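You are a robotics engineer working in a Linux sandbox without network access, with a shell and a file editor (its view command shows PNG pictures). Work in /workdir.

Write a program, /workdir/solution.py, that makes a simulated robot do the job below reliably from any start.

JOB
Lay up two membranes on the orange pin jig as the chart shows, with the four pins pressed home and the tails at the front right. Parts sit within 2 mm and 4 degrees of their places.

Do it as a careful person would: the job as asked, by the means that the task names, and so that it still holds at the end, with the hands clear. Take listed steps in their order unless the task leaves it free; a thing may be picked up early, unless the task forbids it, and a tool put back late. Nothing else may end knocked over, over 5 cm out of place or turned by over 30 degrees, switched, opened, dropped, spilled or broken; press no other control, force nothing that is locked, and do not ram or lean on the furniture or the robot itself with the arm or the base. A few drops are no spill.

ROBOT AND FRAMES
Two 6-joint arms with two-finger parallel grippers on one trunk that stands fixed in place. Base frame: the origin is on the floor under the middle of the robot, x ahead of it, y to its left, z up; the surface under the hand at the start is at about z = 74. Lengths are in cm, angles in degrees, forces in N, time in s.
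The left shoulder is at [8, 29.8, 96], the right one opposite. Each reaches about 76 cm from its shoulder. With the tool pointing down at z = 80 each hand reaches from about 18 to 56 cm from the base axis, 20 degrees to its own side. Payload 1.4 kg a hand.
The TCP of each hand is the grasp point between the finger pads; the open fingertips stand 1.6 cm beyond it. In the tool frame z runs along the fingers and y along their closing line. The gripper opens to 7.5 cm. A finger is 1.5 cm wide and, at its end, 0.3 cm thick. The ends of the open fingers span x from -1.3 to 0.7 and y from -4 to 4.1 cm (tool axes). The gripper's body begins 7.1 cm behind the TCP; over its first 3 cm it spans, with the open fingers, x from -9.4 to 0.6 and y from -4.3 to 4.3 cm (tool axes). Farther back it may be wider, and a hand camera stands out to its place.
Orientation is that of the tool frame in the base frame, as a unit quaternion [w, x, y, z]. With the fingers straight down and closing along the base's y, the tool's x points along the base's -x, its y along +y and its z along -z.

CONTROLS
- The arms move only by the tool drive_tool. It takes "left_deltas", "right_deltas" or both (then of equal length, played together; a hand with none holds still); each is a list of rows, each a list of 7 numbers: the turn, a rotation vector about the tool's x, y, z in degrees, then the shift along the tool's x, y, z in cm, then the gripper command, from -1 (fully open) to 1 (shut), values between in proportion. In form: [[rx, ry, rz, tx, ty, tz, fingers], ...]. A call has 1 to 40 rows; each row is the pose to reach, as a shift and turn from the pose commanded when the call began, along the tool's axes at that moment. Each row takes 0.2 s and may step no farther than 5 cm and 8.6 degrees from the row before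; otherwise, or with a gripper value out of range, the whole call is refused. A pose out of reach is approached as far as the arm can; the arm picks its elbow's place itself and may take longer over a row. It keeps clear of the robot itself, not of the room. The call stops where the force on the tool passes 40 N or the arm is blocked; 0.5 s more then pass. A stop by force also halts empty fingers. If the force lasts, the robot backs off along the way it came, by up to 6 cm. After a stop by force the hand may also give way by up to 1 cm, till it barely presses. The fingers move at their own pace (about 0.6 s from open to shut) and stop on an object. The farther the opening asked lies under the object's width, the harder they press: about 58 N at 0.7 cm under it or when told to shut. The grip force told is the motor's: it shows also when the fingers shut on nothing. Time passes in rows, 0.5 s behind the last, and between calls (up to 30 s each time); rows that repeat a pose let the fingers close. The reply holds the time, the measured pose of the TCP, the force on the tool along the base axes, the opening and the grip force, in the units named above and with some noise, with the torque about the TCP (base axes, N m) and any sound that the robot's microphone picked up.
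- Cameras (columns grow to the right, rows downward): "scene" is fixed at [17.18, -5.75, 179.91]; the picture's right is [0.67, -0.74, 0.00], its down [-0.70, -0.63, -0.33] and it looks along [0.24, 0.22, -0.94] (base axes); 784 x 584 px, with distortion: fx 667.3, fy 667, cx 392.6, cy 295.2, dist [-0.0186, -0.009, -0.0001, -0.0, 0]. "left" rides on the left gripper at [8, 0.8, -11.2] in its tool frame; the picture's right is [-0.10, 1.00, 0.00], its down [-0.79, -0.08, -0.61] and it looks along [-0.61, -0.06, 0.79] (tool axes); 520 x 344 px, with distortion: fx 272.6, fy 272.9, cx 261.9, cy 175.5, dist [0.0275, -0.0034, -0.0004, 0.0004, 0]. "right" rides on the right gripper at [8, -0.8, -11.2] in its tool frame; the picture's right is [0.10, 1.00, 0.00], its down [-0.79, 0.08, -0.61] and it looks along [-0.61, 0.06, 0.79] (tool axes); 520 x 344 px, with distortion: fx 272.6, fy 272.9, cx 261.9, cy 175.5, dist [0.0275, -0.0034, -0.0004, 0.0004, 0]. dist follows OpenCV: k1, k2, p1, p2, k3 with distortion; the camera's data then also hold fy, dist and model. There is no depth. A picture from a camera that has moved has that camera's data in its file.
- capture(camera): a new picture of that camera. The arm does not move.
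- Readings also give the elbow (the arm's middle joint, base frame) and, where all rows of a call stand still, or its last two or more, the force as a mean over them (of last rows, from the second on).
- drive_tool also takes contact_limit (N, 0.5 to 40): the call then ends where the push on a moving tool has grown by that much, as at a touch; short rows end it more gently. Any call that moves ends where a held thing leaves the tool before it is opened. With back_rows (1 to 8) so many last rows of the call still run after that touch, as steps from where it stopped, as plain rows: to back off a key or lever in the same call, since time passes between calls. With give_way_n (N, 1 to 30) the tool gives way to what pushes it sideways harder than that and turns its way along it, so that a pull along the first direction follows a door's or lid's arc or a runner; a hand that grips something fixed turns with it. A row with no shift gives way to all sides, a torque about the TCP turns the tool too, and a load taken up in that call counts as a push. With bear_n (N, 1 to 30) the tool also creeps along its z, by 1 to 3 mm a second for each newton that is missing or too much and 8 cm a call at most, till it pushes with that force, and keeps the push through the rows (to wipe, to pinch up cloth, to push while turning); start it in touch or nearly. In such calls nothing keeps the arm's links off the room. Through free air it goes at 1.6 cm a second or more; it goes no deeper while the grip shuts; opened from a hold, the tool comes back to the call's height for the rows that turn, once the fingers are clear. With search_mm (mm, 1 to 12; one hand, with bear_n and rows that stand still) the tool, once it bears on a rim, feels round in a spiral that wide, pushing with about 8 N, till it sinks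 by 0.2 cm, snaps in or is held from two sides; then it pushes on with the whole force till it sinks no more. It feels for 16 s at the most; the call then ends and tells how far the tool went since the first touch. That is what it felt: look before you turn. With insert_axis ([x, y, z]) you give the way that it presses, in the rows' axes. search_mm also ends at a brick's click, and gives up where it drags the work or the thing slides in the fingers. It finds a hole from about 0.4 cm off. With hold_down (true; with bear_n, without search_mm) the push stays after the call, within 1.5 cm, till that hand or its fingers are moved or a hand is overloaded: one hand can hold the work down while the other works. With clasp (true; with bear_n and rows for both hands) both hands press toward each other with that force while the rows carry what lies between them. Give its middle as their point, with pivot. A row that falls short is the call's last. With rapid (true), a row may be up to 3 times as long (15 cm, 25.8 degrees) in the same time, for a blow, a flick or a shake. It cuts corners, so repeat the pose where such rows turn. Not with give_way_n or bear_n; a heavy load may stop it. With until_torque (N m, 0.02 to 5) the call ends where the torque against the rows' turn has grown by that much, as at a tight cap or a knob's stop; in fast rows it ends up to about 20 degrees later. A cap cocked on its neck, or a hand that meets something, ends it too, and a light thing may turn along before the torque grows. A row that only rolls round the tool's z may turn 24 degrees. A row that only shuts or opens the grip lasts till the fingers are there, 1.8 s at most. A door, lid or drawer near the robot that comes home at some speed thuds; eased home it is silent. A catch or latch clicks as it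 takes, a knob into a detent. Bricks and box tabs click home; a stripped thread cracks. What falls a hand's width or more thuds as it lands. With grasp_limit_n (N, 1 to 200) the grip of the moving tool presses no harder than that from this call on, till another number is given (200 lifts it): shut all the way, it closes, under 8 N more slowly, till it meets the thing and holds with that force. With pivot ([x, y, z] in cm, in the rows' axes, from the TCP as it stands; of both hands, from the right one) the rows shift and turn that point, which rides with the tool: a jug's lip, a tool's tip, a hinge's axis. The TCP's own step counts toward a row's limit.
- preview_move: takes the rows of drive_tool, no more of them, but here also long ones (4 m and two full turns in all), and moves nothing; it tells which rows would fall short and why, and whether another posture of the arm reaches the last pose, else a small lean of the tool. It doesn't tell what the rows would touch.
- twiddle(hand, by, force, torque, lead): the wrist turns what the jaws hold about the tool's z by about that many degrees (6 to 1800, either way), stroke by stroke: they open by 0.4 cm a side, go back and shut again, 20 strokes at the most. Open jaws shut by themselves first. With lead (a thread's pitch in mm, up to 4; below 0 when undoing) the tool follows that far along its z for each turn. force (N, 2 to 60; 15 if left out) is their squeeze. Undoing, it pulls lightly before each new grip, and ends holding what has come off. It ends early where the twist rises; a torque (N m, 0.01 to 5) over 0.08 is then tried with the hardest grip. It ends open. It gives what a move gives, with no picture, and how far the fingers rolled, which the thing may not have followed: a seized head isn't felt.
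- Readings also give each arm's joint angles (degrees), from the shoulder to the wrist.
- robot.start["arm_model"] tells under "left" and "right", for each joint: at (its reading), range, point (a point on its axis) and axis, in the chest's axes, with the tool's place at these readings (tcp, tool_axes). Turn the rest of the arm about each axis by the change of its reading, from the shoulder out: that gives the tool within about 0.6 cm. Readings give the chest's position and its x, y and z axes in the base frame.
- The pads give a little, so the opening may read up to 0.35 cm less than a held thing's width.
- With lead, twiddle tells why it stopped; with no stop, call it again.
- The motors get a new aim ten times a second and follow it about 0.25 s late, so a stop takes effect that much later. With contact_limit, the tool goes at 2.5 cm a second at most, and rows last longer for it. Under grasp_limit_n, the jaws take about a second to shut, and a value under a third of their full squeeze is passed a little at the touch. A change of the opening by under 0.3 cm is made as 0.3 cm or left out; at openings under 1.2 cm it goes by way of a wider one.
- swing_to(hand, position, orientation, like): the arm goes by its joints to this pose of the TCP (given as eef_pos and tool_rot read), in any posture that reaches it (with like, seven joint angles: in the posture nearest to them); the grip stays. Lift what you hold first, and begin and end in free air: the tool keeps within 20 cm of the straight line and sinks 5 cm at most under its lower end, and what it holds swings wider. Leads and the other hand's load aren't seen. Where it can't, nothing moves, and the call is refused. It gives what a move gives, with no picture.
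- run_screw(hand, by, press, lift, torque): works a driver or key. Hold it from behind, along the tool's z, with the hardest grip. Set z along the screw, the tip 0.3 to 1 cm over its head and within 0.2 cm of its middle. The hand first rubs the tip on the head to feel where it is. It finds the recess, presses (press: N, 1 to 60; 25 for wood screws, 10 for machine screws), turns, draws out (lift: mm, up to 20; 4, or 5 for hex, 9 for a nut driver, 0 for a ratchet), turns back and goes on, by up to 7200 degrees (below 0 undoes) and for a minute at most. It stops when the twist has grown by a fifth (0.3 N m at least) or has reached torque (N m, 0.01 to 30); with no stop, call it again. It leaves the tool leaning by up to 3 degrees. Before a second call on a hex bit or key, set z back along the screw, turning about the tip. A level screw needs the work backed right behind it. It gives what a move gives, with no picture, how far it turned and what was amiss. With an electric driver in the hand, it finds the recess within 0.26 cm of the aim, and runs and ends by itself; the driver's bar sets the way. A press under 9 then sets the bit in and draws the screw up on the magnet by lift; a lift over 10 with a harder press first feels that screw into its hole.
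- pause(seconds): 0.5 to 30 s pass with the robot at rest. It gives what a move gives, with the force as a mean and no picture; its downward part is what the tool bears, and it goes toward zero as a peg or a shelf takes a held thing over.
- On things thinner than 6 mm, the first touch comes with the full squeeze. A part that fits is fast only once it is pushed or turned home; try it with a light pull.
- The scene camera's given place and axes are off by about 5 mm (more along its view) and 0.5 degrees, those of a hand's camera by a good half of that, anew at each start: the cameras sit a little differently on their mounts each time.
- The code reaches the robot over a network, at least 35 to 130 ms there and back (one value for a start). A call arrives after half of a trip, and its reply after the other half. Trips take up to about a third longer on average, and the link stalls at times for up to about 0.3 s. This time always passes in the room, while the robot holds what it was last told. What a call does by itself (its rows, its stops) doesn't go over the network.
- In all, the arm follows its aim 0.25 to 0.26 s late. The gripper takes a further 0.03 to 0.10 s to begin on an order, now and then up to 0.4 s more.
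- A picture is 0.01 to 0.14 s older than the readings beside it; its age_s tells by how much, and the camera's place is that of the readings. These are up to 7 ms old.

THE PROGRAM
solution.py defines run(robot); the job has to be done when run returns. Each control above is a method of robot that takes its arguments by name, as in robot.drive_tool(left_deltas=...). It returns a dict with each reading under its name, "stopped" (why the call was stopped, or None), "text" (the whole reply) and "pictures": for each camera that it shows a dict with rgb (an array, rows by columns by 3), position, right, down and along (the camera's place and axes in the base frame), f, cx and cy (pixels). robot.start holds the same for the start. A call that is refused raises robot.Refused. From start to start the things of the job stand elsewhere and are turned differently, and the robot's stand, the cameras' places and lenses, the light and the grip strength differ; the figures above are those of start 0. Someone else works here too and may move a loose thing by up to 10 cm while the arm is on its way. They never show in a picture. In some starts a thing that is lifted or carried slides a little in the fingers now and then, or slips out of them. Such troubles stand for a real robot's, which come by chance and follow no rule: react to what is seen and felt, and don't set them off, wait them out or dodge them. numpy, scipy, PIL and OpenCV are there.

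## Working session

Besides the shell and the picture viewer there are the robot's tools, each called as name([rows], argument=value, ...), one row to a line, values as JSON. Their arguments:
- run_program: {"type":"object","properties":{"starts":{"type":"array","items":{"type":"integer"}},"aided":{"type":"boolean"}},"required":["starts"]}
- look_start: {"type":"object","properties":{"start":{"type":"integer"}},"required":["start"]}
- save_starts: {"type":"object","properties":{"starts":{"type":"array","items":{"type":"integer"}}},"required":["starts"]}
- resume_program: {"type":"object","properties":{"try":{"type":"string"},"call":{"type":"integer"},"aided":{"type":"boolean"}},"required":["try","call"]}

Start 0 reads:
t: 0.0
left_eef_pos: [22.04, 31.2, 81.22]
left_tool_rot: [0.003, 0.202, 0.979, 0.031]
left_force: [-0.2, -0.1, -3.1]
left_wrist_torque: [0.06, -0.02, -0.01]
left_width: 7.51
left_gripper_force: 0.0
left_joint angles: [4.3, -1.6, 0.0, 148.3, 32.6, 93.4, -19.0]
left_elbow: [7.31, 29.9, 122.39]
right_eef_pos: [27.29, -1.8, 95.66]
right_tool_rot: [0.001, -0.002, 1.0, -0.003]
right_force: [-1.0, 0.6, 0.1]
right_wrist_torque: [-0.02, 0.04, -0.04]
right_width: 7.51
right_gripper_force: 0.1
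right_joint angles: [47.9, 24.7, 0.0, 79.7, 75.8, 90.3, 47.6]
right_elbow: [14.71, -20.29, 119.98]
chest position: [-0.0, 0.01, 96.01]
chest axes: [[1.0, -0.0004, 0.0], [0.0004, 1.0, 0.0], [0.0, 0.0, 1.0]]
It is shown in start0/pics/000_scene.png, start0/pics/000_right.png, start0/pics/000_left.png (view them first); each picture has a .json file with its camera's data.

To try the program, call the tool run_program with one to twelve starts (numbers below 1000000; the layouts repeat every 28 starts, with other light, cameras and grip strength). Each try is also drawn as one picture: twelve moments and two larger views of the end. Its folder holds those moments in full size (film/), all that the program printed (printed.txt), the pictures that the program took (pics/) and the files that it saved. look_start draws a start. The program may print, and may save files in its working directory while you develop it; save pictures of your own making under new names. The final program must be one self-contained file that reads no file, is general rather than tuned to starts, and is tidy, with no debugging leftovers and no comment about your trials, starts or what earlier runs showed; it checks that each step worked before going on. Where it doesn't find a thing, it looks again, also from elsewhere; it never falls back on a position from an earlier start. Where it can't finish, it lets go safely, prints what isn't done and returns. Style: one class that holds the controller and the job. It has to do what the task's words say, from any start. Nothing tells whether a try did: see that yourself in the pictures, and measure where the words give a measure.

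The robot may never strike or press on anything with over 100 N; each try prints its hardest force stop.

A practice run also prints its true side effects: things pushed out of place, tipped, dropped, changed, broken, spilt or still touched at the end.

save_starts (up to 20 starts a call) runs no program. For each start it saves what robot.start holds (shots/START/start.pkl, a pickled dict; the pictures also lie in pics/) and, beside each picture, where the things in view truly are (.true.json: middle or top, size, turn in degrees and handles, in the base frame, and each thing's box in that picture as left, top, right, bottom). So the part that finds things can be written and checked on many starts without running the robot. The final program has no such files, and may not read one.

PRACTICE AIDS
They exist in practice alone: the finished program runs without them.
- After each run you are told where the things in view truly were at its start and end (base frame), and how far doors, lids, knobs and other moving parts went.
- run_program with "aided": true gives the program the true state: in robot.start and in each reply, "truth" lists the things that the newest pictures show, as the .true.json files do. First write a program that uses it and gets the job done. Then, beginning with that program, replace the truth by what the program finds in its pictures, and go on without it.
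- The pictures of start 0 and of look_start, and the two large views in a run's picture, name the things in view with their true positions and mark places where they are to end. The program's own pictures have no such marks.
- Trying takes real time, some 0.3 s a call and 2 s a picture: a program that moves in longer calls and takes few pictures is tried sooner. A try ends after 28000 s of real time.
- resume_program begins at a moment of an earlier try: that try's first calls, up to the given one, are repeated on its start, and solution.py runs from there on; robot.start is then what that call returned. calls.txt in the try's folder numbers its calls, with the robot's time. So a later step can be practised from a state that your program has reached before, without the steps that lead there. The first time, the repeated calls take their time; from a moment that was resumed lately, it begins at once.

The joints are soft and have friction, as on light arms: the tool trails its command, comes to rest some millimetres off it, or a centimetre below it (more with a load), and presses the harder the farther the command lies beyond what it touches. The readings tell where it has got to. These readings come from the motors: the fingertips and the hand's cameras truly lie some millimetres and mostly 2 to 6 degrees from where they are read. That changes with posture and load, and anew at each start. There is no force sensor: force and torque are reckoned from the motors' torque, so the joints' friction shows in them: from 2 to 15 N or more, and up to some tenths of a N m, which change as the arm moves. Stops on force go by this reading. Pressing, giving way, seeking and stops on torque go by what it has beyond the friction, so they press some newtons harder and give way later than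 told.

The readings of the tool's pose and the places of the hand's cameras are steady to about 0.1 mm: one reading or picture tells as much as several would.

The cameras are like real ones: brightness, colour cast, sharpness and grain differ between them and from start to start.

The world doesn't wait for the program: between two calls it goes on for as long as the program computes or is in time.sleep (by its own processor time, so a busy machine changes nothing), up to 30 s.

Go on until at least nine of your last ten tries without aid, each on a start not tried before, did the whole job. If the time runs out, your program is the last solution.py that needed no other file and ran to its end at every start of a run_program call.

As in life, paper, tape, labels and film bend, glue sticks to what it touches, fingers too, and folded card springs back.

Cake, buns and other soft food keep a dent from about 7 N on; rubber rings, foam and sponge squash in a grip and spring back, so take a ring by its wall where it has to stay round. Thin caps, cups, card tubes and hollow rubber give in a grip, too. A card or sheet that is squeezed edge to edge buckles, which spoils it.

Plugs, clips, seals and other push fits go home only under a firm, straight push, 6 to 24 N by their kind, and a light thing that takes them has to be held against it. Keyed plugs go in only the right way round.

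```bash
cd /workdir; ls -laR . | head -50; cat start0/pics/*.json
```

```text
.:
total 16
drwxr-xr-x  4 agent agent 4096 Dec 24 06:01 .
drwxr-xr-x 22 root  root  4096 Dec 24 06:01 ..
drwxr-xr-x  2 agent agent 4096 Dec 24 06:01 pics
drwxr-xr-x  3 agent agent 4096 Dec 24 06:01 start0

./pics:
total 8
drwxr-xr-x 2 agent agent 4096 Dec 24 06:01 .
drwxr-xr-x 4 agent agent 4096 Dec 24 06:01 ..

./start0:
total 12
drwxr-xr-x 3 agent agent 4096 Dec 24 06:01 .
drwxr-xr-x 4 agent agent 4096 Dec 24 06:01 ..
drwxr-xr-x 2 agent agent 4096 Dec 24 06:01 pics

./start0/pics:
total 1264
drwxr-xr-x 2 agent agent   4096 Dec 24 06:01 .
drwxr-xr-x 3 agent agent   4096 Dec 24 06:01 ..
-rw-r--r-- 1 agent agent    272 Jan  1  1970 000_left.json
-rw-r--r-- 1 agent agent 269268 Jan  1  1970 000_left.png
-rw-r--r-- 1 agent agent    274 Jan  1  1970 000_right.json
-rw-r--r-- 1 agent agent 264167 Jan  1  1970 000_right.png
-rw-r--r-- 1 agent agent    273 Jan  1  1970 000_scene.json
-rw-r--r-- 1 agent agent 735748 Jan  1  1970 000_scene.png
{"position": [14.75, 34.42, 92.53], "right": [0.483, 0.8737, 0.0593], "down": [0.6824, -0.418, 0.5997], "along": [0.5487, -0.2492, -0.798], "f": 272.6, "cx": 261.9, "cy": 175.5, "fy": 272.9, "dist": [0.0275, -0.0034, -0.0004, 0.0004, 0], "model": "radial", "age_s": 0.108}{"position": [19.29, -2.63, 106.81], "right": [-0.101, 0.9948, -0.0059], "down": [0.7867, 0.0835, 0.6116], "along": [0.609, 0.0571, -0.7912], "f": 272.6, "cx": 261.9, "cy": 175.5, "fy": 272.9, "dist": [0.0275, -0.0034, -0.0004, 0.0004, 0], "model": "radial", "age_s": 0.107}{"position": [17.18, -5.75, 179.91], "right": [0.6684, -0.7438, 0.0], "down": [-0.7025, -0.6314, -0.3285], "along": [0.2443, 0.2196, -0.9445], "f": 667.3, "cx": 392.6, "cy": 295.2, "fy": 667.0, "dist": [-0.0186, -0.009, -0.0001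, -0.0, 0], "model": "radial", "age_s": 0.109}
```

View /workdir/start0/pics/000_scene.png

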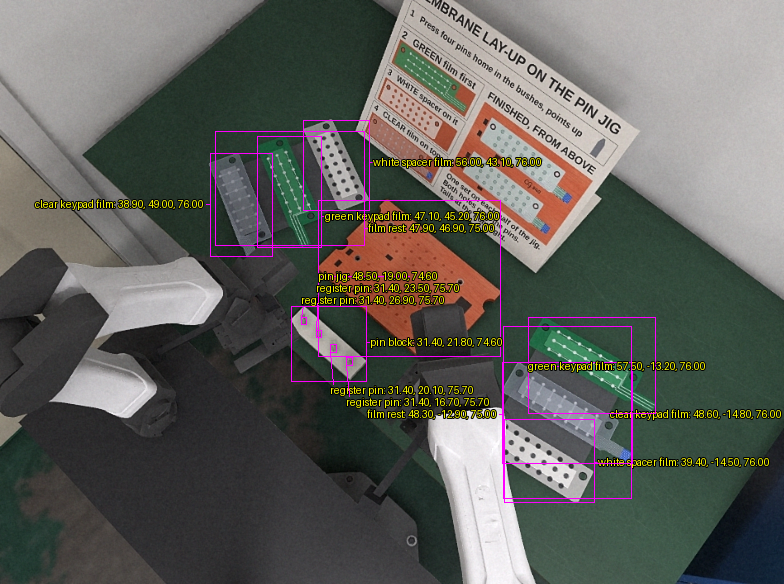

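View /workdir/start0/pics/000_right.png

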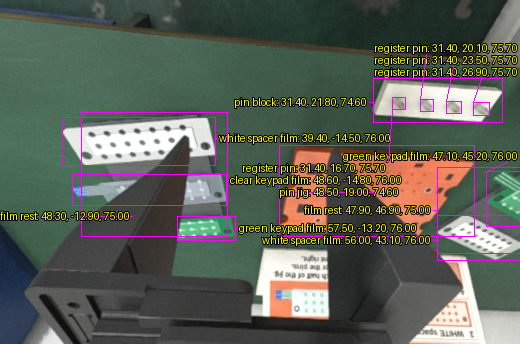

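View /workdir/start0/pics/000_left.png

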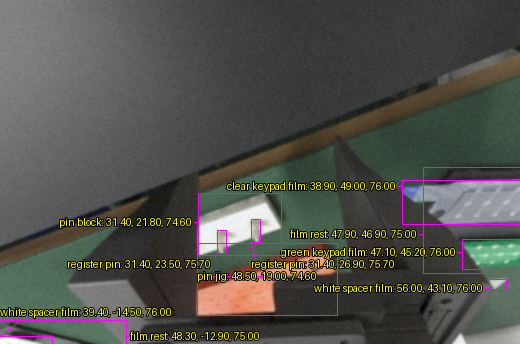

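save_starts(starts=[0,1,2,3,4,5,6,7,8,9,10,11,12,13,14,15,16,17,18,19])

```text
shots/0: start.pkl, pics/000_scene.true.json, pics/000_right.true.json, pics/000_left.true.json
shots/1: start.pkl, pics/000_scene.true.json, pics/000_right.true.json, pics/000_left.true.json
shots/2: start.pkl, pics/000_scene.true.json, pics/000_right.true.json, pics/000_left.true.json
shots/3: start.pkl, pics/000_scene.true.json, pics/000_right.true.json, pics/000_left.true.json
shots/4: start.pkl, pics/000_scene.true.json, pics/000_right.true.json, pics/000_left.true.json
shots/5: start.pkl, pics/000_scene.true.json, pics/000_right.true.json, pics/000_left.true.json
shots/6: start.pkl, pics/000_scene.true.json, pics/000_right.true.json, pics/000_left.true.json
shots/7: start.pkl, pics/000_scene.true.json, pics/000_right.true.json, pics/000_left.true.json
shots/8: start.pkl, pics/000_scene.true.json, pics/000_right.true.json, pics/000_left.true.json
shots/9: start.pkl, pics/000_scene.true.json, pics/000_right.true.json, pics/000_left.true.json
shots/10: start.pkl, pics/000_scene.true.json, pics/000_right.true.json, pics/000_left.true.json
shots/11: start.pkl, pics/000_scene.true.json, pics/000_right.true.json, pics/000_left.true.json
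shots/12: start.pkl, pics/000_scene.true.json, pics/000_right.true.json, pics/000_left.true.json
shots/13: start.pkl, pics/000_scene.true.json, pics/000_right.true.json, pics/000_left.true.json
shots/14: start.pkl, pics/000_scene.true.json, pics/000_right.true.json, pics/000_left.true.json
shots/15: start.pkl, pics/000_scene.true.json, pics/000_right.true.json, pics/000_left.true.json
shots/16: start.pkl, pics/000_scene.true.json, pics/000_right.true.json, pics/000_left.true.json
shots/17: start.pkl, pics/000_scene.true.json, pics/000_right.true.json, pics/000_left.true.json
shots/18: start.pkl, pics/000_scene.true.json, pics/000_right.true.json, pics/000_left.true.json
shots/19: start.pkl, pics/000_scene.true.json, pics/000_right.true.json, pics/000_left.true.json
```

save_starts(starts=[20,21,22,23,24,25,26,27])

```text
shots/20: start.pkl, pics/000_scene.true.json, pics/000_right.true.json, pics/000_left.true.json
shots/21: start.pkl, pics/000_scene.true.json, pics/000_right.true.json, pics/000_left.true.json
shots/22: start.pkl, pics/000_scene.true.json, pics/000_right.true.json, pics/000_left.true.json
shots/23: start.pkl, pics/000_scene.true.json, pics/000_right.true.json, pics/000_left.true.json
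shots/24: start.pkl, pics/000_scene.true.json, pics/000_right.true.json, pics/000_left.true.json
shots/25: start.pkl, pics/000_scene.true.json, pics/000_right.true.json, pics/000_left.true.json
shots/26: start.pkl, pics/000_scene.true.json, pics/000_right.true.json, pics/000_left.true.json
shots/27: start.pkl, pics/000_scene.true.json, pics/000_right.true.json, pics/000_left.true.json
```

```bash
cd /workdir; ls shots/0 shots/0/pics; cat shots/0/pics/000_scene.true.json; python3 -c "
import pickle
d=pickle.load(open('shots/0/start.pkl','rb'))
for k,v in d.items():
    if k=='pictures':
        for c,p in v.items(): print(c,{a:(b if a!='rgb' else b.shape) for a,b in p.items()})
    else: print(k,v)
"; nproc; free -g; python3 -V; pip list 2>/dev/null
```

```text
shots/0:
pics
start.pkl

shots/0/pics:
000_left.json
000_left.png
000_left.true.json
000_right.json
000_right.png
000_right.true.json
000_scene.json
000_scene.png
000_scene.true.json
{"time_s": 0.0, "things": [{"name": "pin jig", "centre": [48.5, 19.0, 74.6], "size": [26.0, 17.6, 1.2], "yaw": -90.0, "tilt": 0, "foot_top_z": [74.0, 75.2], "box": [318, 200, 500, 356]}, {"name": "clear keypad film", "centre": [38.9, 49.0, 76.0], "size": [21.8, 5.6, 0.1], "yaw": -115.0, "tilt": 0, "foot_top_z": [76.0, 76.1], "box": [210, 153, 272, 256]}, {"name": "green keypad film", "centre": [47.1, 45.2, 76.0], "size": [21.8, 5.6, 0.1], "yaw": -115.0, "tilt": 0, "foot_top_z": [76.0, 76.1], "box": [257, 136, 321, 247]}, {"name": "white spacer film", "centre": [56.0, 43.1, 76.0], "size": [18.0, 5.6, 0.1], "yaw": -115.0, "tilt": 0, "foot_top_z": [76.0, 76.1], "box": [303, 120, 369, 210]}, {"name": "white spacer film", "centre": [39.4, -14.5, 76.0], "size": [18.0, 5.6, 0.1], "yaw": -80.0, "tilt": 0, "foot_top_z": [76.0, 76.1], "box": [504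, 419, 594, 502]}, {"name": "clear keypad film", "centre": [48.6, -14.8, 76.0], "size": [21.8, 5.6, 0.1], "yaw": -80.0, "tilt": 0, "foot_top_z": [76.0, 76.1], "box": [502, 362, 632, 463]}, {"name": "green keypad film", "centre": [57.5, -13.2, 76.0], "size": [21.8, 5.6, 0.1], "yaw": -80.0, "tilt": 0, "foot_top_z": [76.0, 76.1], "box": [528, 317, 655, 413]}, {"name": "register pin", "centre": [31.4, 26.9, 75.7], "size": [0.8, 0.8, 3.0], "yaw": -90.0, "tilt": 0, "foot_top_z": [74.2, 77.2], "box": [301, 317, 306, 324]}, {"name": "register pin", "centre": [31.4, 23.5, 75.7], "size": [0.8, 0.8, 3.0], "yaw": -90.0, "tilt": 0, "foot_top_z": [74.2, 77.2], "box": [316, 330, 321, 337]}, {"name": "register pin", "centre": [31.4, 20.1, 75.7], "size": [0.8, 0.8, 3.0], "yaw": -90.0, "tilt": 0, "foot_top_z": [74.2, 77.2], "box": [330, 344, 336, 352]}, {"name": "register pin", "centre": [31.4, 16.7, 75.7], "size": [0.8, 0.8, 3.0], "yaw": -90.0, "tilt": 0, "foot_top_z": [74.2, 77.2], "box": [346, 357, 352, 365]}, {"name": "pin block", "centre": [31.4, 21.8, 74.6], "size": [14.0, 4.0, 1.2], "yaw": -90.0, "tilt": 0, "foot_top_z": [74.0, 75.2], "box": [291, 306, 366, 381]}, {"name": "film rest", "centre": [47.9, 46.9, 75.0], "size": [15.0, 23.0, 2.0], "yaw": -115.0, "tilt": 0, "foot_top_z": [74.0, 76.0], "box": [215, 131, 364, 245]}, {"name": "film rest", "centre": [48.3, -12.9, 75.0], "size": [15.0, 23.0, 2.0], "yaw": -80.0, "tilt": 0, "foot_top_z": [74.0, 76.0], "box": [503, 326, 631, 498]}]}stopped None
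text t: 0.0
left_eef_pos: [22.04, 31.2, 81.22]
left_tool_rot: [0.003, 0.202, 0.979, 0.031]
left_force: [-0.2, -0.1, -3.1]
left_wrist_torque: [0.06, -0.02, -0.01]
left_width: 7.51
left_gripper_force: 0.0
left_joint angles: [4.3, -1.6, 0.0, 148.3, 32.6, 93.4, -19.0]
left_elbow: [7.31, 29.9, 122.39]
right_eef_pos: [27.29, -1.8, 95.66]
right_tool_rot: [0.001, -0.002, 1.0, -0.003]
right_force: [-1.0, 0.6, 0.1]
right_wrist_torque: [-0.02, 0.04, -0.04]
right_width: 7.51
right_gripper_force: 0.1
right_joint angles: [47.9, 24.7, 0.0, 79.7, 75.8, 90.3, 47.6]
right_elbow: [14.71, -20.29, 119.98]
chest position: [-0.0, 0.01, 96.01]
chest axes: [[1.0, -0.0004, 0.0], [0.0004, 1.0, 0.0], [0.0, 0.0, 1.0]]
t 0.0
left_eef_pos [22.04, 31.2, 81.22]
left_tool_rot [0.003, 0.202, 0.979, 0.031]
left_force [-0.2, -0.1, -3.1]
left_wrist_torque [0.06, -0.02, -0.01]
left_width 7.51
left_gripper_force 0.0
left_joint angles [4.3, -1.6, 0.0, 148.3, 32.6, 93.4, -19.0]
left_elbow [7.31, 29.9, 122.39]
right_eef_pos [27.29, -1.8, 95.66]
right_tool_rot [0.001, -0.002, 1.0, -0.003]
right_force [-1.0, 0.6, 0.1]
right_wrist_torque [-0.02, 0.04, -0.04]
right_width 7.51
right_gripper_force 0.1
right_joint angles [47.9, 24.7, 0.0, 79.7, 75.8, 90.3, 47.6]
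right_elbow [14.71, -20.29, 119.98]
chest position [-0.0, 0.01, 96.01]
chest axes [[1.0, -0.0004, 0.0], [0.0004, 1.0, 0.0], [0.0, 0.0, 1.0]]
scene {'position': array([ 17.18,  -5.75, 179.91]), 'right': array([ 0.6684, -0.7438,  0.    ]), 'down': array([-0.7025, -0.6314, -0.3285]), 'along': array([ 0.2443,  0.2196, -0.9445]), 'f': 667.3, 'cx': 392.6, 'cy': 295.2, 'fy': 667.0, 'dist': array([-0.0186, -0.009 , -0.0001, -0.    ,  0.    ]), 'model': 'radial', 'age_s': 0.109, 'rgb': (584, 784, 3)}
right {'position': array([ 19.29,  -2.63, 106.81]), 'right': array([-0.101 ,  0.9948, -0.0059]), 'down': array([0.7867, 0.0835, 0.6116]), 'along': array([ 0.609 ,  0.0571, -0.7912]), 'f': 272.6, 'cx': 261.9, 'cy': 175.5, 'fy': 272.9, 'dist': array([ 0.0275, -0.0034, -0.0004,  0.0004,  0.    ]), 'model': 'radial', 'age_s': 0.107, 'rgb': (344, 520, 3)}
left {'position': array([14.75, 34.42, 92.53]), 'right': array([0.483 , 0.8737, 0.0593]), 'down': array([ 0.6824, -0.418 ,  0.5997]), 'along': array([ 0.5487, -0.2492, -0.798 ]), 'f': 272.6, 'cx': 261.9, 'cy': 175.5, 'fy': 272.9, 'dist': array([ 0.0275, -0.0034, -0.0004,  0.0004,  0.    ]), 'model': 'radial', 'age_s': 0.108, 'rgb': (344, 520, 3)}
arm_model {'left': {'at': [4.3, -1.6, 0.0, 148.29, 32.57, 93.4, -18.99], 'range': [[-148.0, 173.0], [-88.0, 118.0], [0.0, 0.0], [2.0, 175.0], [-88.0, 88.0], [2.0, 178.0], [-118.0, 118.0]], 'point': [[6.0, 30.0, -4.09], [7.99, 29.85, 0.0], [7.99, 29.85, 0.0], [7.26, 29.9, 26.39], [25.68, 28.52, 9.21], [29.71, 28.22, 1.86], [25.83, 28.72, -1.71]], 'axis': [[0.0, 0.0, -1.0], [0.075, 0.9972, 0.0], [0.0, 0.0, 0.0], [0.075, 0.9972, 0.0], [0.075, 0.9972, 0.0], [0.9971, -0.075, 0.013], [-0.0173, -0.0582, 0.9982]], 'slides': [False, False, False, False, False, False, False], 'tcp': [22.02, 31.22, -14.76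], 'tool_axes': [[-0.9188, 0.3948, 0.0071], [0.3944, 0.9169, 0.0603], [0.0173, 0.0582, -0.9982]]}, 'right': {'at': [47.86, 24.7, 0.0, 79.71, 75.82, 90.32, 47.61], 'range': [[-148.0, 173.0], [-88.0, 118.0], [0.0, 0.0], [2.0, 175.0], [-88.0, 88.0], [2.0, 178.0], [-118.0, 118.0]], 'point': [[6.0, -30.0, -4.09], [7.34, -28.52, 0.0], [7.34, -28.52, 0.0], [14.74, -20.34, 23.99], [31.66, -1.64, 23.7], [34.3, 1.27, 16.28], [31.65, -1.68, 12.77]], 'axis': [[0.0, 0.0, 1.0], [-0.7415, 0.671, 0.0], [0.0, 0.0, 0.0], [-0.7415, 0.671, 0.0], [-0.7415, 0.671, 0.0], [-0.671, -0.7415, 0.004], [0.0014, -0.0067, -1.0]], 'slides': [False, False, False, False, False, False, False], 'tcp': [27.27, -1.79, -0.34], 'tool_axes': [[-1.0, -0.0043, -0.0014], [-0.0043, 1.0, -0.0067], [0.0014, -0.0067, -1.0]]}}
2
               total        used        free      shared  buff/cache   available
Mem:               3           0           3           0           0           3
Swap:              0           0           0
Python 3.13.15
```

```bash
cd /workdir; python3 -c "
from PIL import Image
im=Image.open('shots/0/pics/000_scene.png'); im.resize((1568,1168),Image.LANCZOS).save('pics/s0.png')
im.crop((340,0,660,290)).resize((1280,1160),Image.LANCZOS).save('pics/s0_chart.png')
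"
```

```text
(no output)
```

View /workdir/pics/s0.png

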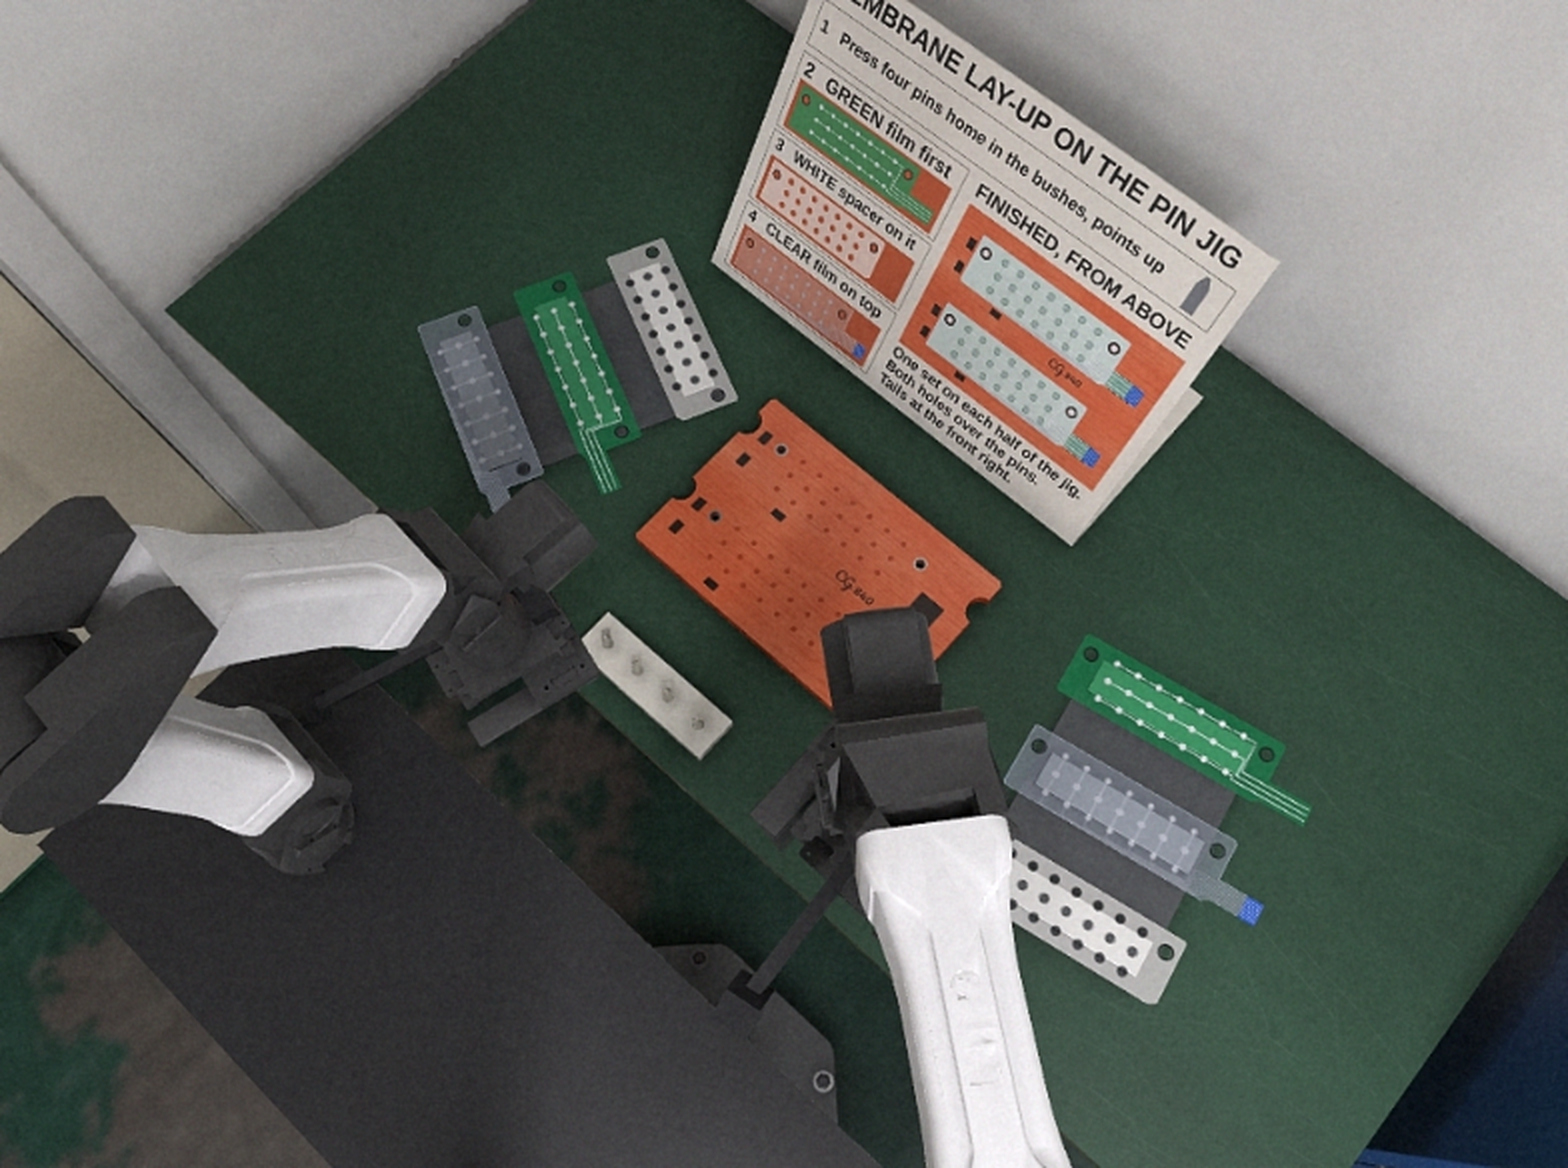

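View /workdir/pics/s0_chart.png

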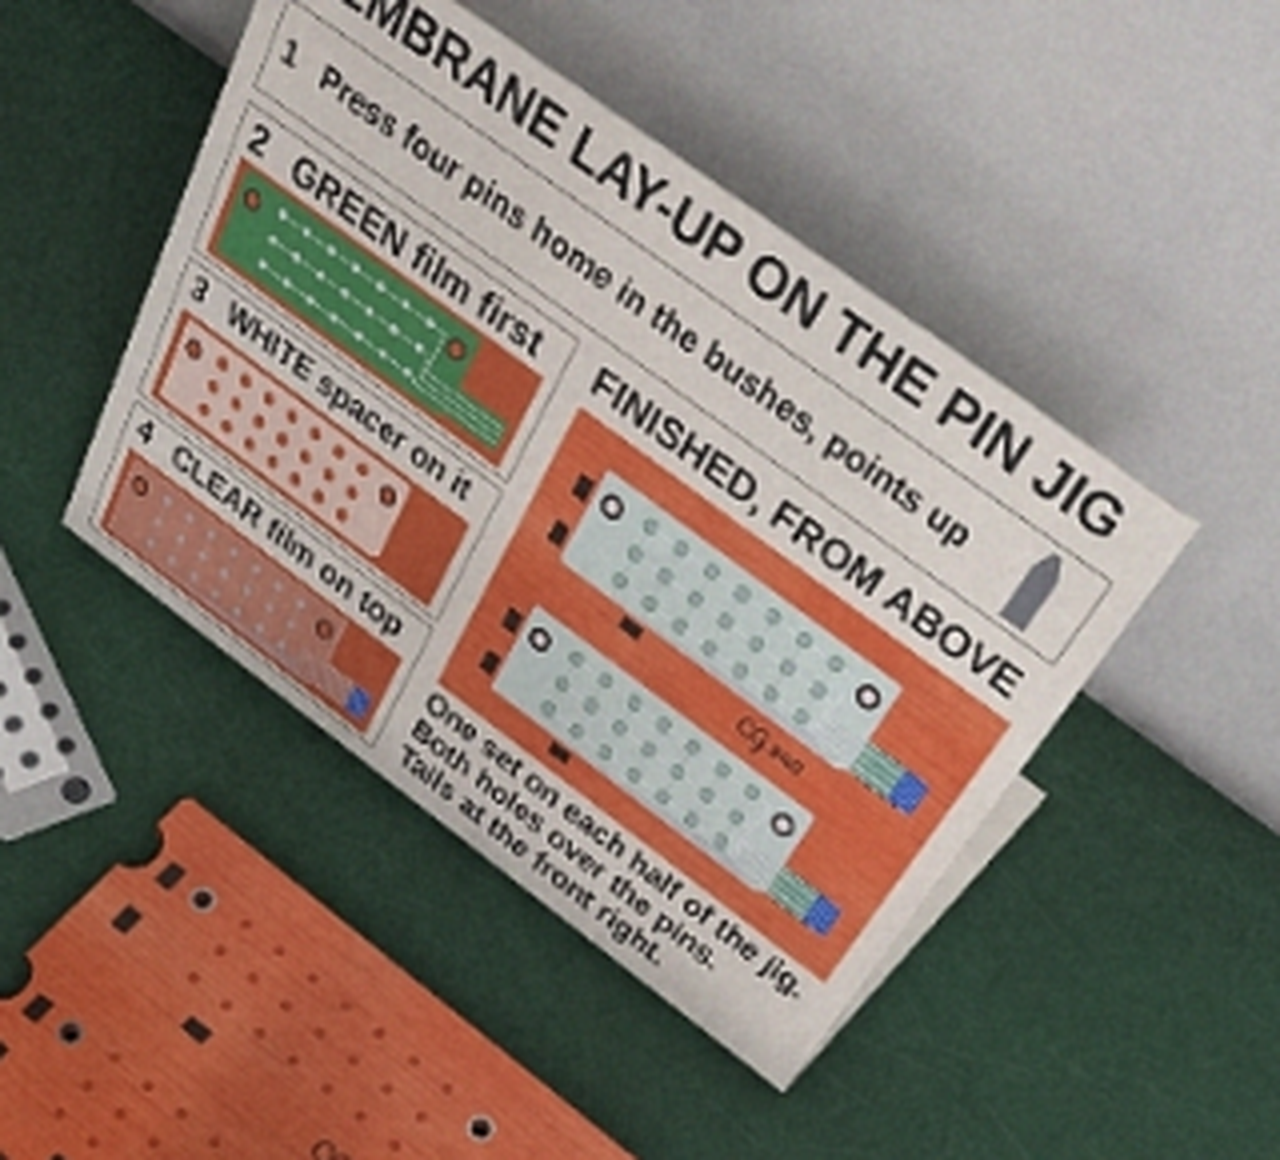

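```bash
cd /workdir; cat > sum.py <<'E'
import json,pickle
for s in range(28):
    T=json.load(open(f'shots/{s}/pics/000_scene.true.json'))['things']
    d=pickle.load(open(f'shots/{s}/start.pkl','rb'))
    print('---',s,d['left_eef_pos'],d['right_eef_pos'],d['pictures']['scene']['position'],d['pictures']['scene']['f'],d['chest position'])
    print('; '.join(f"{t['name'][:9]} {t['centre'][0]},{t['centre'][1]},{t['centre'][2]} y{t['yaw']}" + (f" t{t['tilt']}" if t['tilt'] else '') for t in T if t['name']!='register pin'), sum(t['name']=='register pin' for t in T))
E
python3 sum.py
python3 -c "
from PIL import Image
for k in range(0,28,6):
    M=Image.new('RGB',(784*3,584*2))
    for i in range(6):
        if k+i<28: M.paste(Image.open(f'shots/{k+i}/pics/000_scene.png'),(784*(i%3),584*(i//3)))
    M.save(f'pics/m{k}.png')
"
```

```text
--- 0 [22.04, 31.2, 81.22] [27.29, -1.8, 95.66] [ 17.18  -5.75 179.91] 667.3 [-0.0, 0.01, 96.01]
pin jig 48.5,19.0,74.6 y-90.0; clear key 38.9,49.0,76.0 y-115.0; green key 47.1,45.2,76.0 y-115.0; white spa 56.0,43.1,76.0 y-115.0; white spa 39.4,-14.5,76.0 y-80.0; clear key 48.6,-14.8,76.0 y-80.0; green key 57.5,-13.2,76.0 y-80.0; pin block 31.4,21.8,74.6 y-90.0; film rest 47.9,46.9,75.0 y-115.0; film rest 48.3,-12.9,75.0 y-80.0 4
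--- 1 [25.93, 8.82, 100.56] [30.69, -13.2, 95.63] [ 15.95  47.87 168.69] 610.6 [-0.01, -0.01, 96.01]
pin jig 53.5,-1.0,74.6 y-90.0; clear key 38.1,28.1,76.0 y-82.0; green key 47.0,29.4,76.0 y-82.0; white spa 55.7,32.5,76.0 y-82.0; white spa 41.7,-27.5,76.0 y-99.0; clear key 50.3,-30.9,76.0 y-99.0; green key 59.1,-32.4,76.0 y-99.0; pin block 36.8,1.3,74.6 y-95.0; film rest 50.6,-29.0,75.0 y-99.0; film rest 46.8,31.3,75.0 y-82.0 4
--- 2 [31.94, 9.9, 95.72] [34.36, -19.21, 95.76] [  -4.88 -100.91  156.82] 767.1 [-0.01, -0.02, 96.0]
pin jig 52.9,2.2,74.6 y103.0; clear key 37.5,29.6,76.0 y-83.0; green key 46.4,30.6,76.0 y-83.0; white spa 55.2,33.6,76.0 y-83.0; white spa 33.4,-27.0,76.0 y-83.0; clear key 42.6,-27.8,76.0 y-83.0; green key 51.5,-26.7,76.0 y-83.0; pin block 32.9,5.4,74.6 y-82.0; film rest 42.3,-25.9,75.0 y-83.0; film rest 46.2,32.5,75.0 y-83.0 4
--- 3 [35.82, 16.61, 95.67] [27.92, -43.68, 98.07] [ 16.59 -56.35 166.42] 553.5 [0.0, -0.01, 96.0]
pin jig 43.5,9.0,74.6 y-90.0; clear key 29.4,36.8,76.0 y-89.0; green key 38.4,36.9,76.0 y-89.0; white spa 47.4,39.0,76.0 y-89.0; white spa 36.1,-18.6,76.0 y-103.0; clear key 44.4,-22.5,76.0 y-103.0; green key 53.2,-24.6,76.0 y-103.0; pin block 29.4,11.9,74.6 y-87.0; film rest 38.4,38.8,75.0 y-89.0; film rest 44.9,-20.7,75.0 y-103.0; lay-up ch 71.7,17.2,87.3 y-87.0; digital s 59.8,-75.0,96.9 y-90.0 4
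--- 4 [30.53, 25.22, 101.53] [27.14, -3.18, 95.67] [-29.86 -59.85 226.39] 767.1 [-0.01, -0.01, 95.98]
pin jig 38.5,19.0,74.6 y-90.0; clear key 24.3,49.3,76.0 y-107.0; green key 32.9,46.7,76.0 y-107.0; white spa 42.1,45.9,76.0 y-107.0; white spa 33.4,-5.7,76.0 y-90.0; clear key 42.4,-7.6,76.0 y-90.0; green key 51.4,-7.5,76.0 y-90.0; pin block 24.1,7.5,74.6 y-87.0; film rest 42.4,-5.7,75.0 y-90.0; film rest 33.5,48.5,75.0 y-107.0; lay-up ch 66.3,14.9,87.3 y-89.0 4
--- 5 [33.24, 21.27, 98.64] [26.28, -7.31, 100.14] [  1.88   1.57 148.47] 390.1 [-0.01, 0.01, 96.01]
pin jig 43.5,9.0,74.6 y-90.0; clear key 30.3,38.9,76.0 y-104.0; green key 39.0,36.7,76.0 y-104.0; white spa 48.2,36.4,76.0 y-104.0; white spa 41.0,-21.4,76.0 y-97.0; clear key 49.7,-24.3,76.0 y-97.0; green key 58.7,-25.4,76.0 y-97.0; pin block 29.3,8.2,74.6 y-82.0; film rest 39.5,38.6,75.0 y-104.0; film rest 50.0,-22.4,75.0 y-97.0; lay-up ch 70.0,14.4,87.3 y-94.0 4
--- 6 [31.56, 23.71, 100.63] [26.99, -4.81, 95.62] [  1.44  23.92 218.42] 767.1 [-0.01, 0.0, 96.0]
pin jig 43.5,14.0,74.6 y-90.0; clear key 33.2,44.3,76.0 y-89.0; green key 42.2,44.5,76.0 y-89.0; white spa 51.1,46.5,76.0 y-89.0; white spa 34.5,-20.9,76.0 y-64.0; clear key 43.4,-18.7,76.0 y-64.0; green key 51.5,-14.8,76.0 y-64.0; pin block 27.8,12.6,74.6 y-98.0; film rest 42.6,-17.0,75.0 y-64.0; film rest 42.2,46.4,75.0 y-89.0; lay-up ch 70.8,15.6,87.3 y-91.0 4
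--- 7 [35.54, 17.49, 95.63] [32.0, -9.67, 95.68] [  7.11 -27.78 210.75] 767.1 [-0.0, -0.01, 96.0]
pin jig 48.5,9.0,74.6 y-90.0; clear key 34.6,42.4,76.0 y-118.0; green key 42.5,38.1,76.0 y-118.0; white spa 51.3,35.5,76.0 y-118.0; white spa 36.9,-19.1,76.0 y-92.0; clear key 45.8,-21.3,76.0 y-92.0; green key 54.8,-21.7,76.0 y-92.0; pin block 32.3,11.1,74.6 y-102.0; film rest 45.9,-19.4,75.0 y-92.0; film rest 43.4,39.8,75.0 y-118.0; lay-up ch 72.6,11.0,87.3 y-82.0 4
--- 8 [30.88, 12.67, 95.64] [35.83, -16.62, 95.65] [ 16.89  15.54 180.04] 736.9 [-0.0, 0.01, 96.02]
pin jig 43.5,-1.0,74.6 y-90.0; clear key 34.3,27.7,76.0 y-101.0; green key 43.1,26.1,76.0 y-101.0; white spa 52.3,26.3,76.0 y-101.0; white spa 28.7,-26.7,76.0 y-93.0; clear key 37.6,-29.0,76.0 y-93.0; green key 46.6,-29.5,76.0 y-93.0; pin block 30.7,2.9,74.6 y-91.0; film rest 37.7,-27.1,75.0 y-93.0; film rest 43.5,27.9,75.0 y-101.0; lay-up ch 69.9,-0.6,87.3 y-88.0 4
--- 9 [34.14, 19.97, 95.73] [32.44, -8.24, 95.74] [ 11.31 -66.26 139.76] 767.1 [0.01, -0.0, 96.01]
pin jig 51.5,10.2,74.6 y-80.0; clear key 38.5,37.1,76.0 y-86.0; green key 47.5,37.7,76.0 y-86.0; white spa 56.4,40.2,76.0 y-86.0; white spa 39.1,-19.0,76.0 y-87.0; clear key 48.1,-20.4,76.0 y-87.0; green key 57.1,-19.9,76.0 y-87.0; pin block 35.4,0.3,74.6 y-92.0; film rest 48.0,-18.5,75.0 y-87.0; film rest 47.4,39.6,75.0 y-86.0; lay-up ch 76.1,13.5,87.3 y-89.0 4
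--- 10 [32.63, 22.35, 95.6] [26.76, -5.5, 95.65] [ -1.09   5.24 216.67] 767.1 [0.01, 0.01, 95.99]
pin jig 43.5,14.0,74.6 y-90.0; clear key 29.0,45.5,76.0 y-103.0; green key 37.8,43.4,76.0 y-103.0; white spa 47.0,43.2,76.0 y-103.0; white spa 37.0,-12.4,76.0 y-124.0; clear key 43.4,-19.0,76.0 y-124.0; green key 50.8,-24.1,76.0 y-124.0; pin block 29.4,16.4,74.6 y-96.0; film rest 44.5,-17.5,75.0 y-124.0; film rest 38.2,45.2,75.0 y-103.0; lay-up ch 68.7,18.9,87.3 y-95.0 4
--- 11 [32.58, 22.47, 98.89] [27.32, -0.89, 95.66] [ -7.84  10.55 215.02] 767.1 [-0.01, -0.01, 96.0]
pin jig 43.5,14.0,74.6 y-90.0; clear key 28.2,40.8,76.0 y-81.0; green key 37.1,42.3,76.0 y-81.0; white spa 45.7,45.6,76.0 y-81.0; white spa 32.5,-10.6,76.0 y-116.0; clear key 39.8,-16.3,76.0 y-116.0; green key 47.9,-20.2,76.0 y-116.0; pin block 26.6,17.9,74.6 y-90.0; film rest 40.6,-14.6,75.0 y-116.0; film rest 36.8,44.2,75.0 y-81.0; lay-up ch 71.2,22.9,87.3 y-92.0 4
--- 12 [30.82, 13.12, 99.3] [34.09, -19.91, 95.63] [ 15.51  20.85 180.93] 699.3 [0.0, 0.01, 95.99]
pin jig 48.5,4.0,74.6 y-90.0; clear key 32.8,30.9,76.0 y-91.0; green key 41.8,30.8,76.0 y-91.0; white spa 50.8,32.6,76.0 y-91.0; white spa 34.7,-25.1,76.0 y-100.0; clear key 43.3,-28.5,76.0 y-100.0; green key 52.1,-30.1,76.0 y-100.0; film rest 43.6,-26.7,75.0 y-100.0; pin block 31.2,2.0,74.6 y-94.0; film rest 41.8,32.7,75.0 y-91.0; lay-up ch 71.3,14.8,87.3 y-87.0 4
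--- 13 [26.1, 45.85, 100.73] [31.22, -11.88, 95.67] [  -5.95 -103.16  156.67] 767.1 [-0.01, 0.02, 96.0]Traceback (most recent call last):
  File "/workdir/sum.py", line 6, in <module>
    print('; '.join(f"{t['name'][:9]} {t['centre'][0]},{t['centre'][1]},{t['centre'][2]} y{t['yaw']}" + (f" t{t['tilt']}" if t['tilt'] else '') for t in T if t['name']!='register pin'), sum(t['name']=='register pin' for t in T))
          ~~~~~~~~~^^^^^^^^^^^^^^^^^^^^^^^^^^^^^^^^^^^^^^^^^^^^^^^^^^^^^^^^^^^^^^^^^^^^^^^^^^^^^^^^^^^^^^^^^^^^^^^^^^^^^^^^^^^^^^^^^^^^^^^^^^^^^^^^^^^^^^^^^^^^^^^^^^^^^^^^^^^^^^^^^^^^^
  File "/workdir/sum.py", line 6, in <genexpr>
    print('; '.join(f"{t['name'][:9]} {t['centre'][0]},{t['centre'][1]},{t['centre'][2]} y{t['yaw']}" + (f" t{t['tilt']}" if t['tilt'] else '') for t in T if t['name']!='register pin'), sum(t['name']=='register pin' for t in T))
                                                                                           ~^^^^^^^
KeyError: 'yaw'
```

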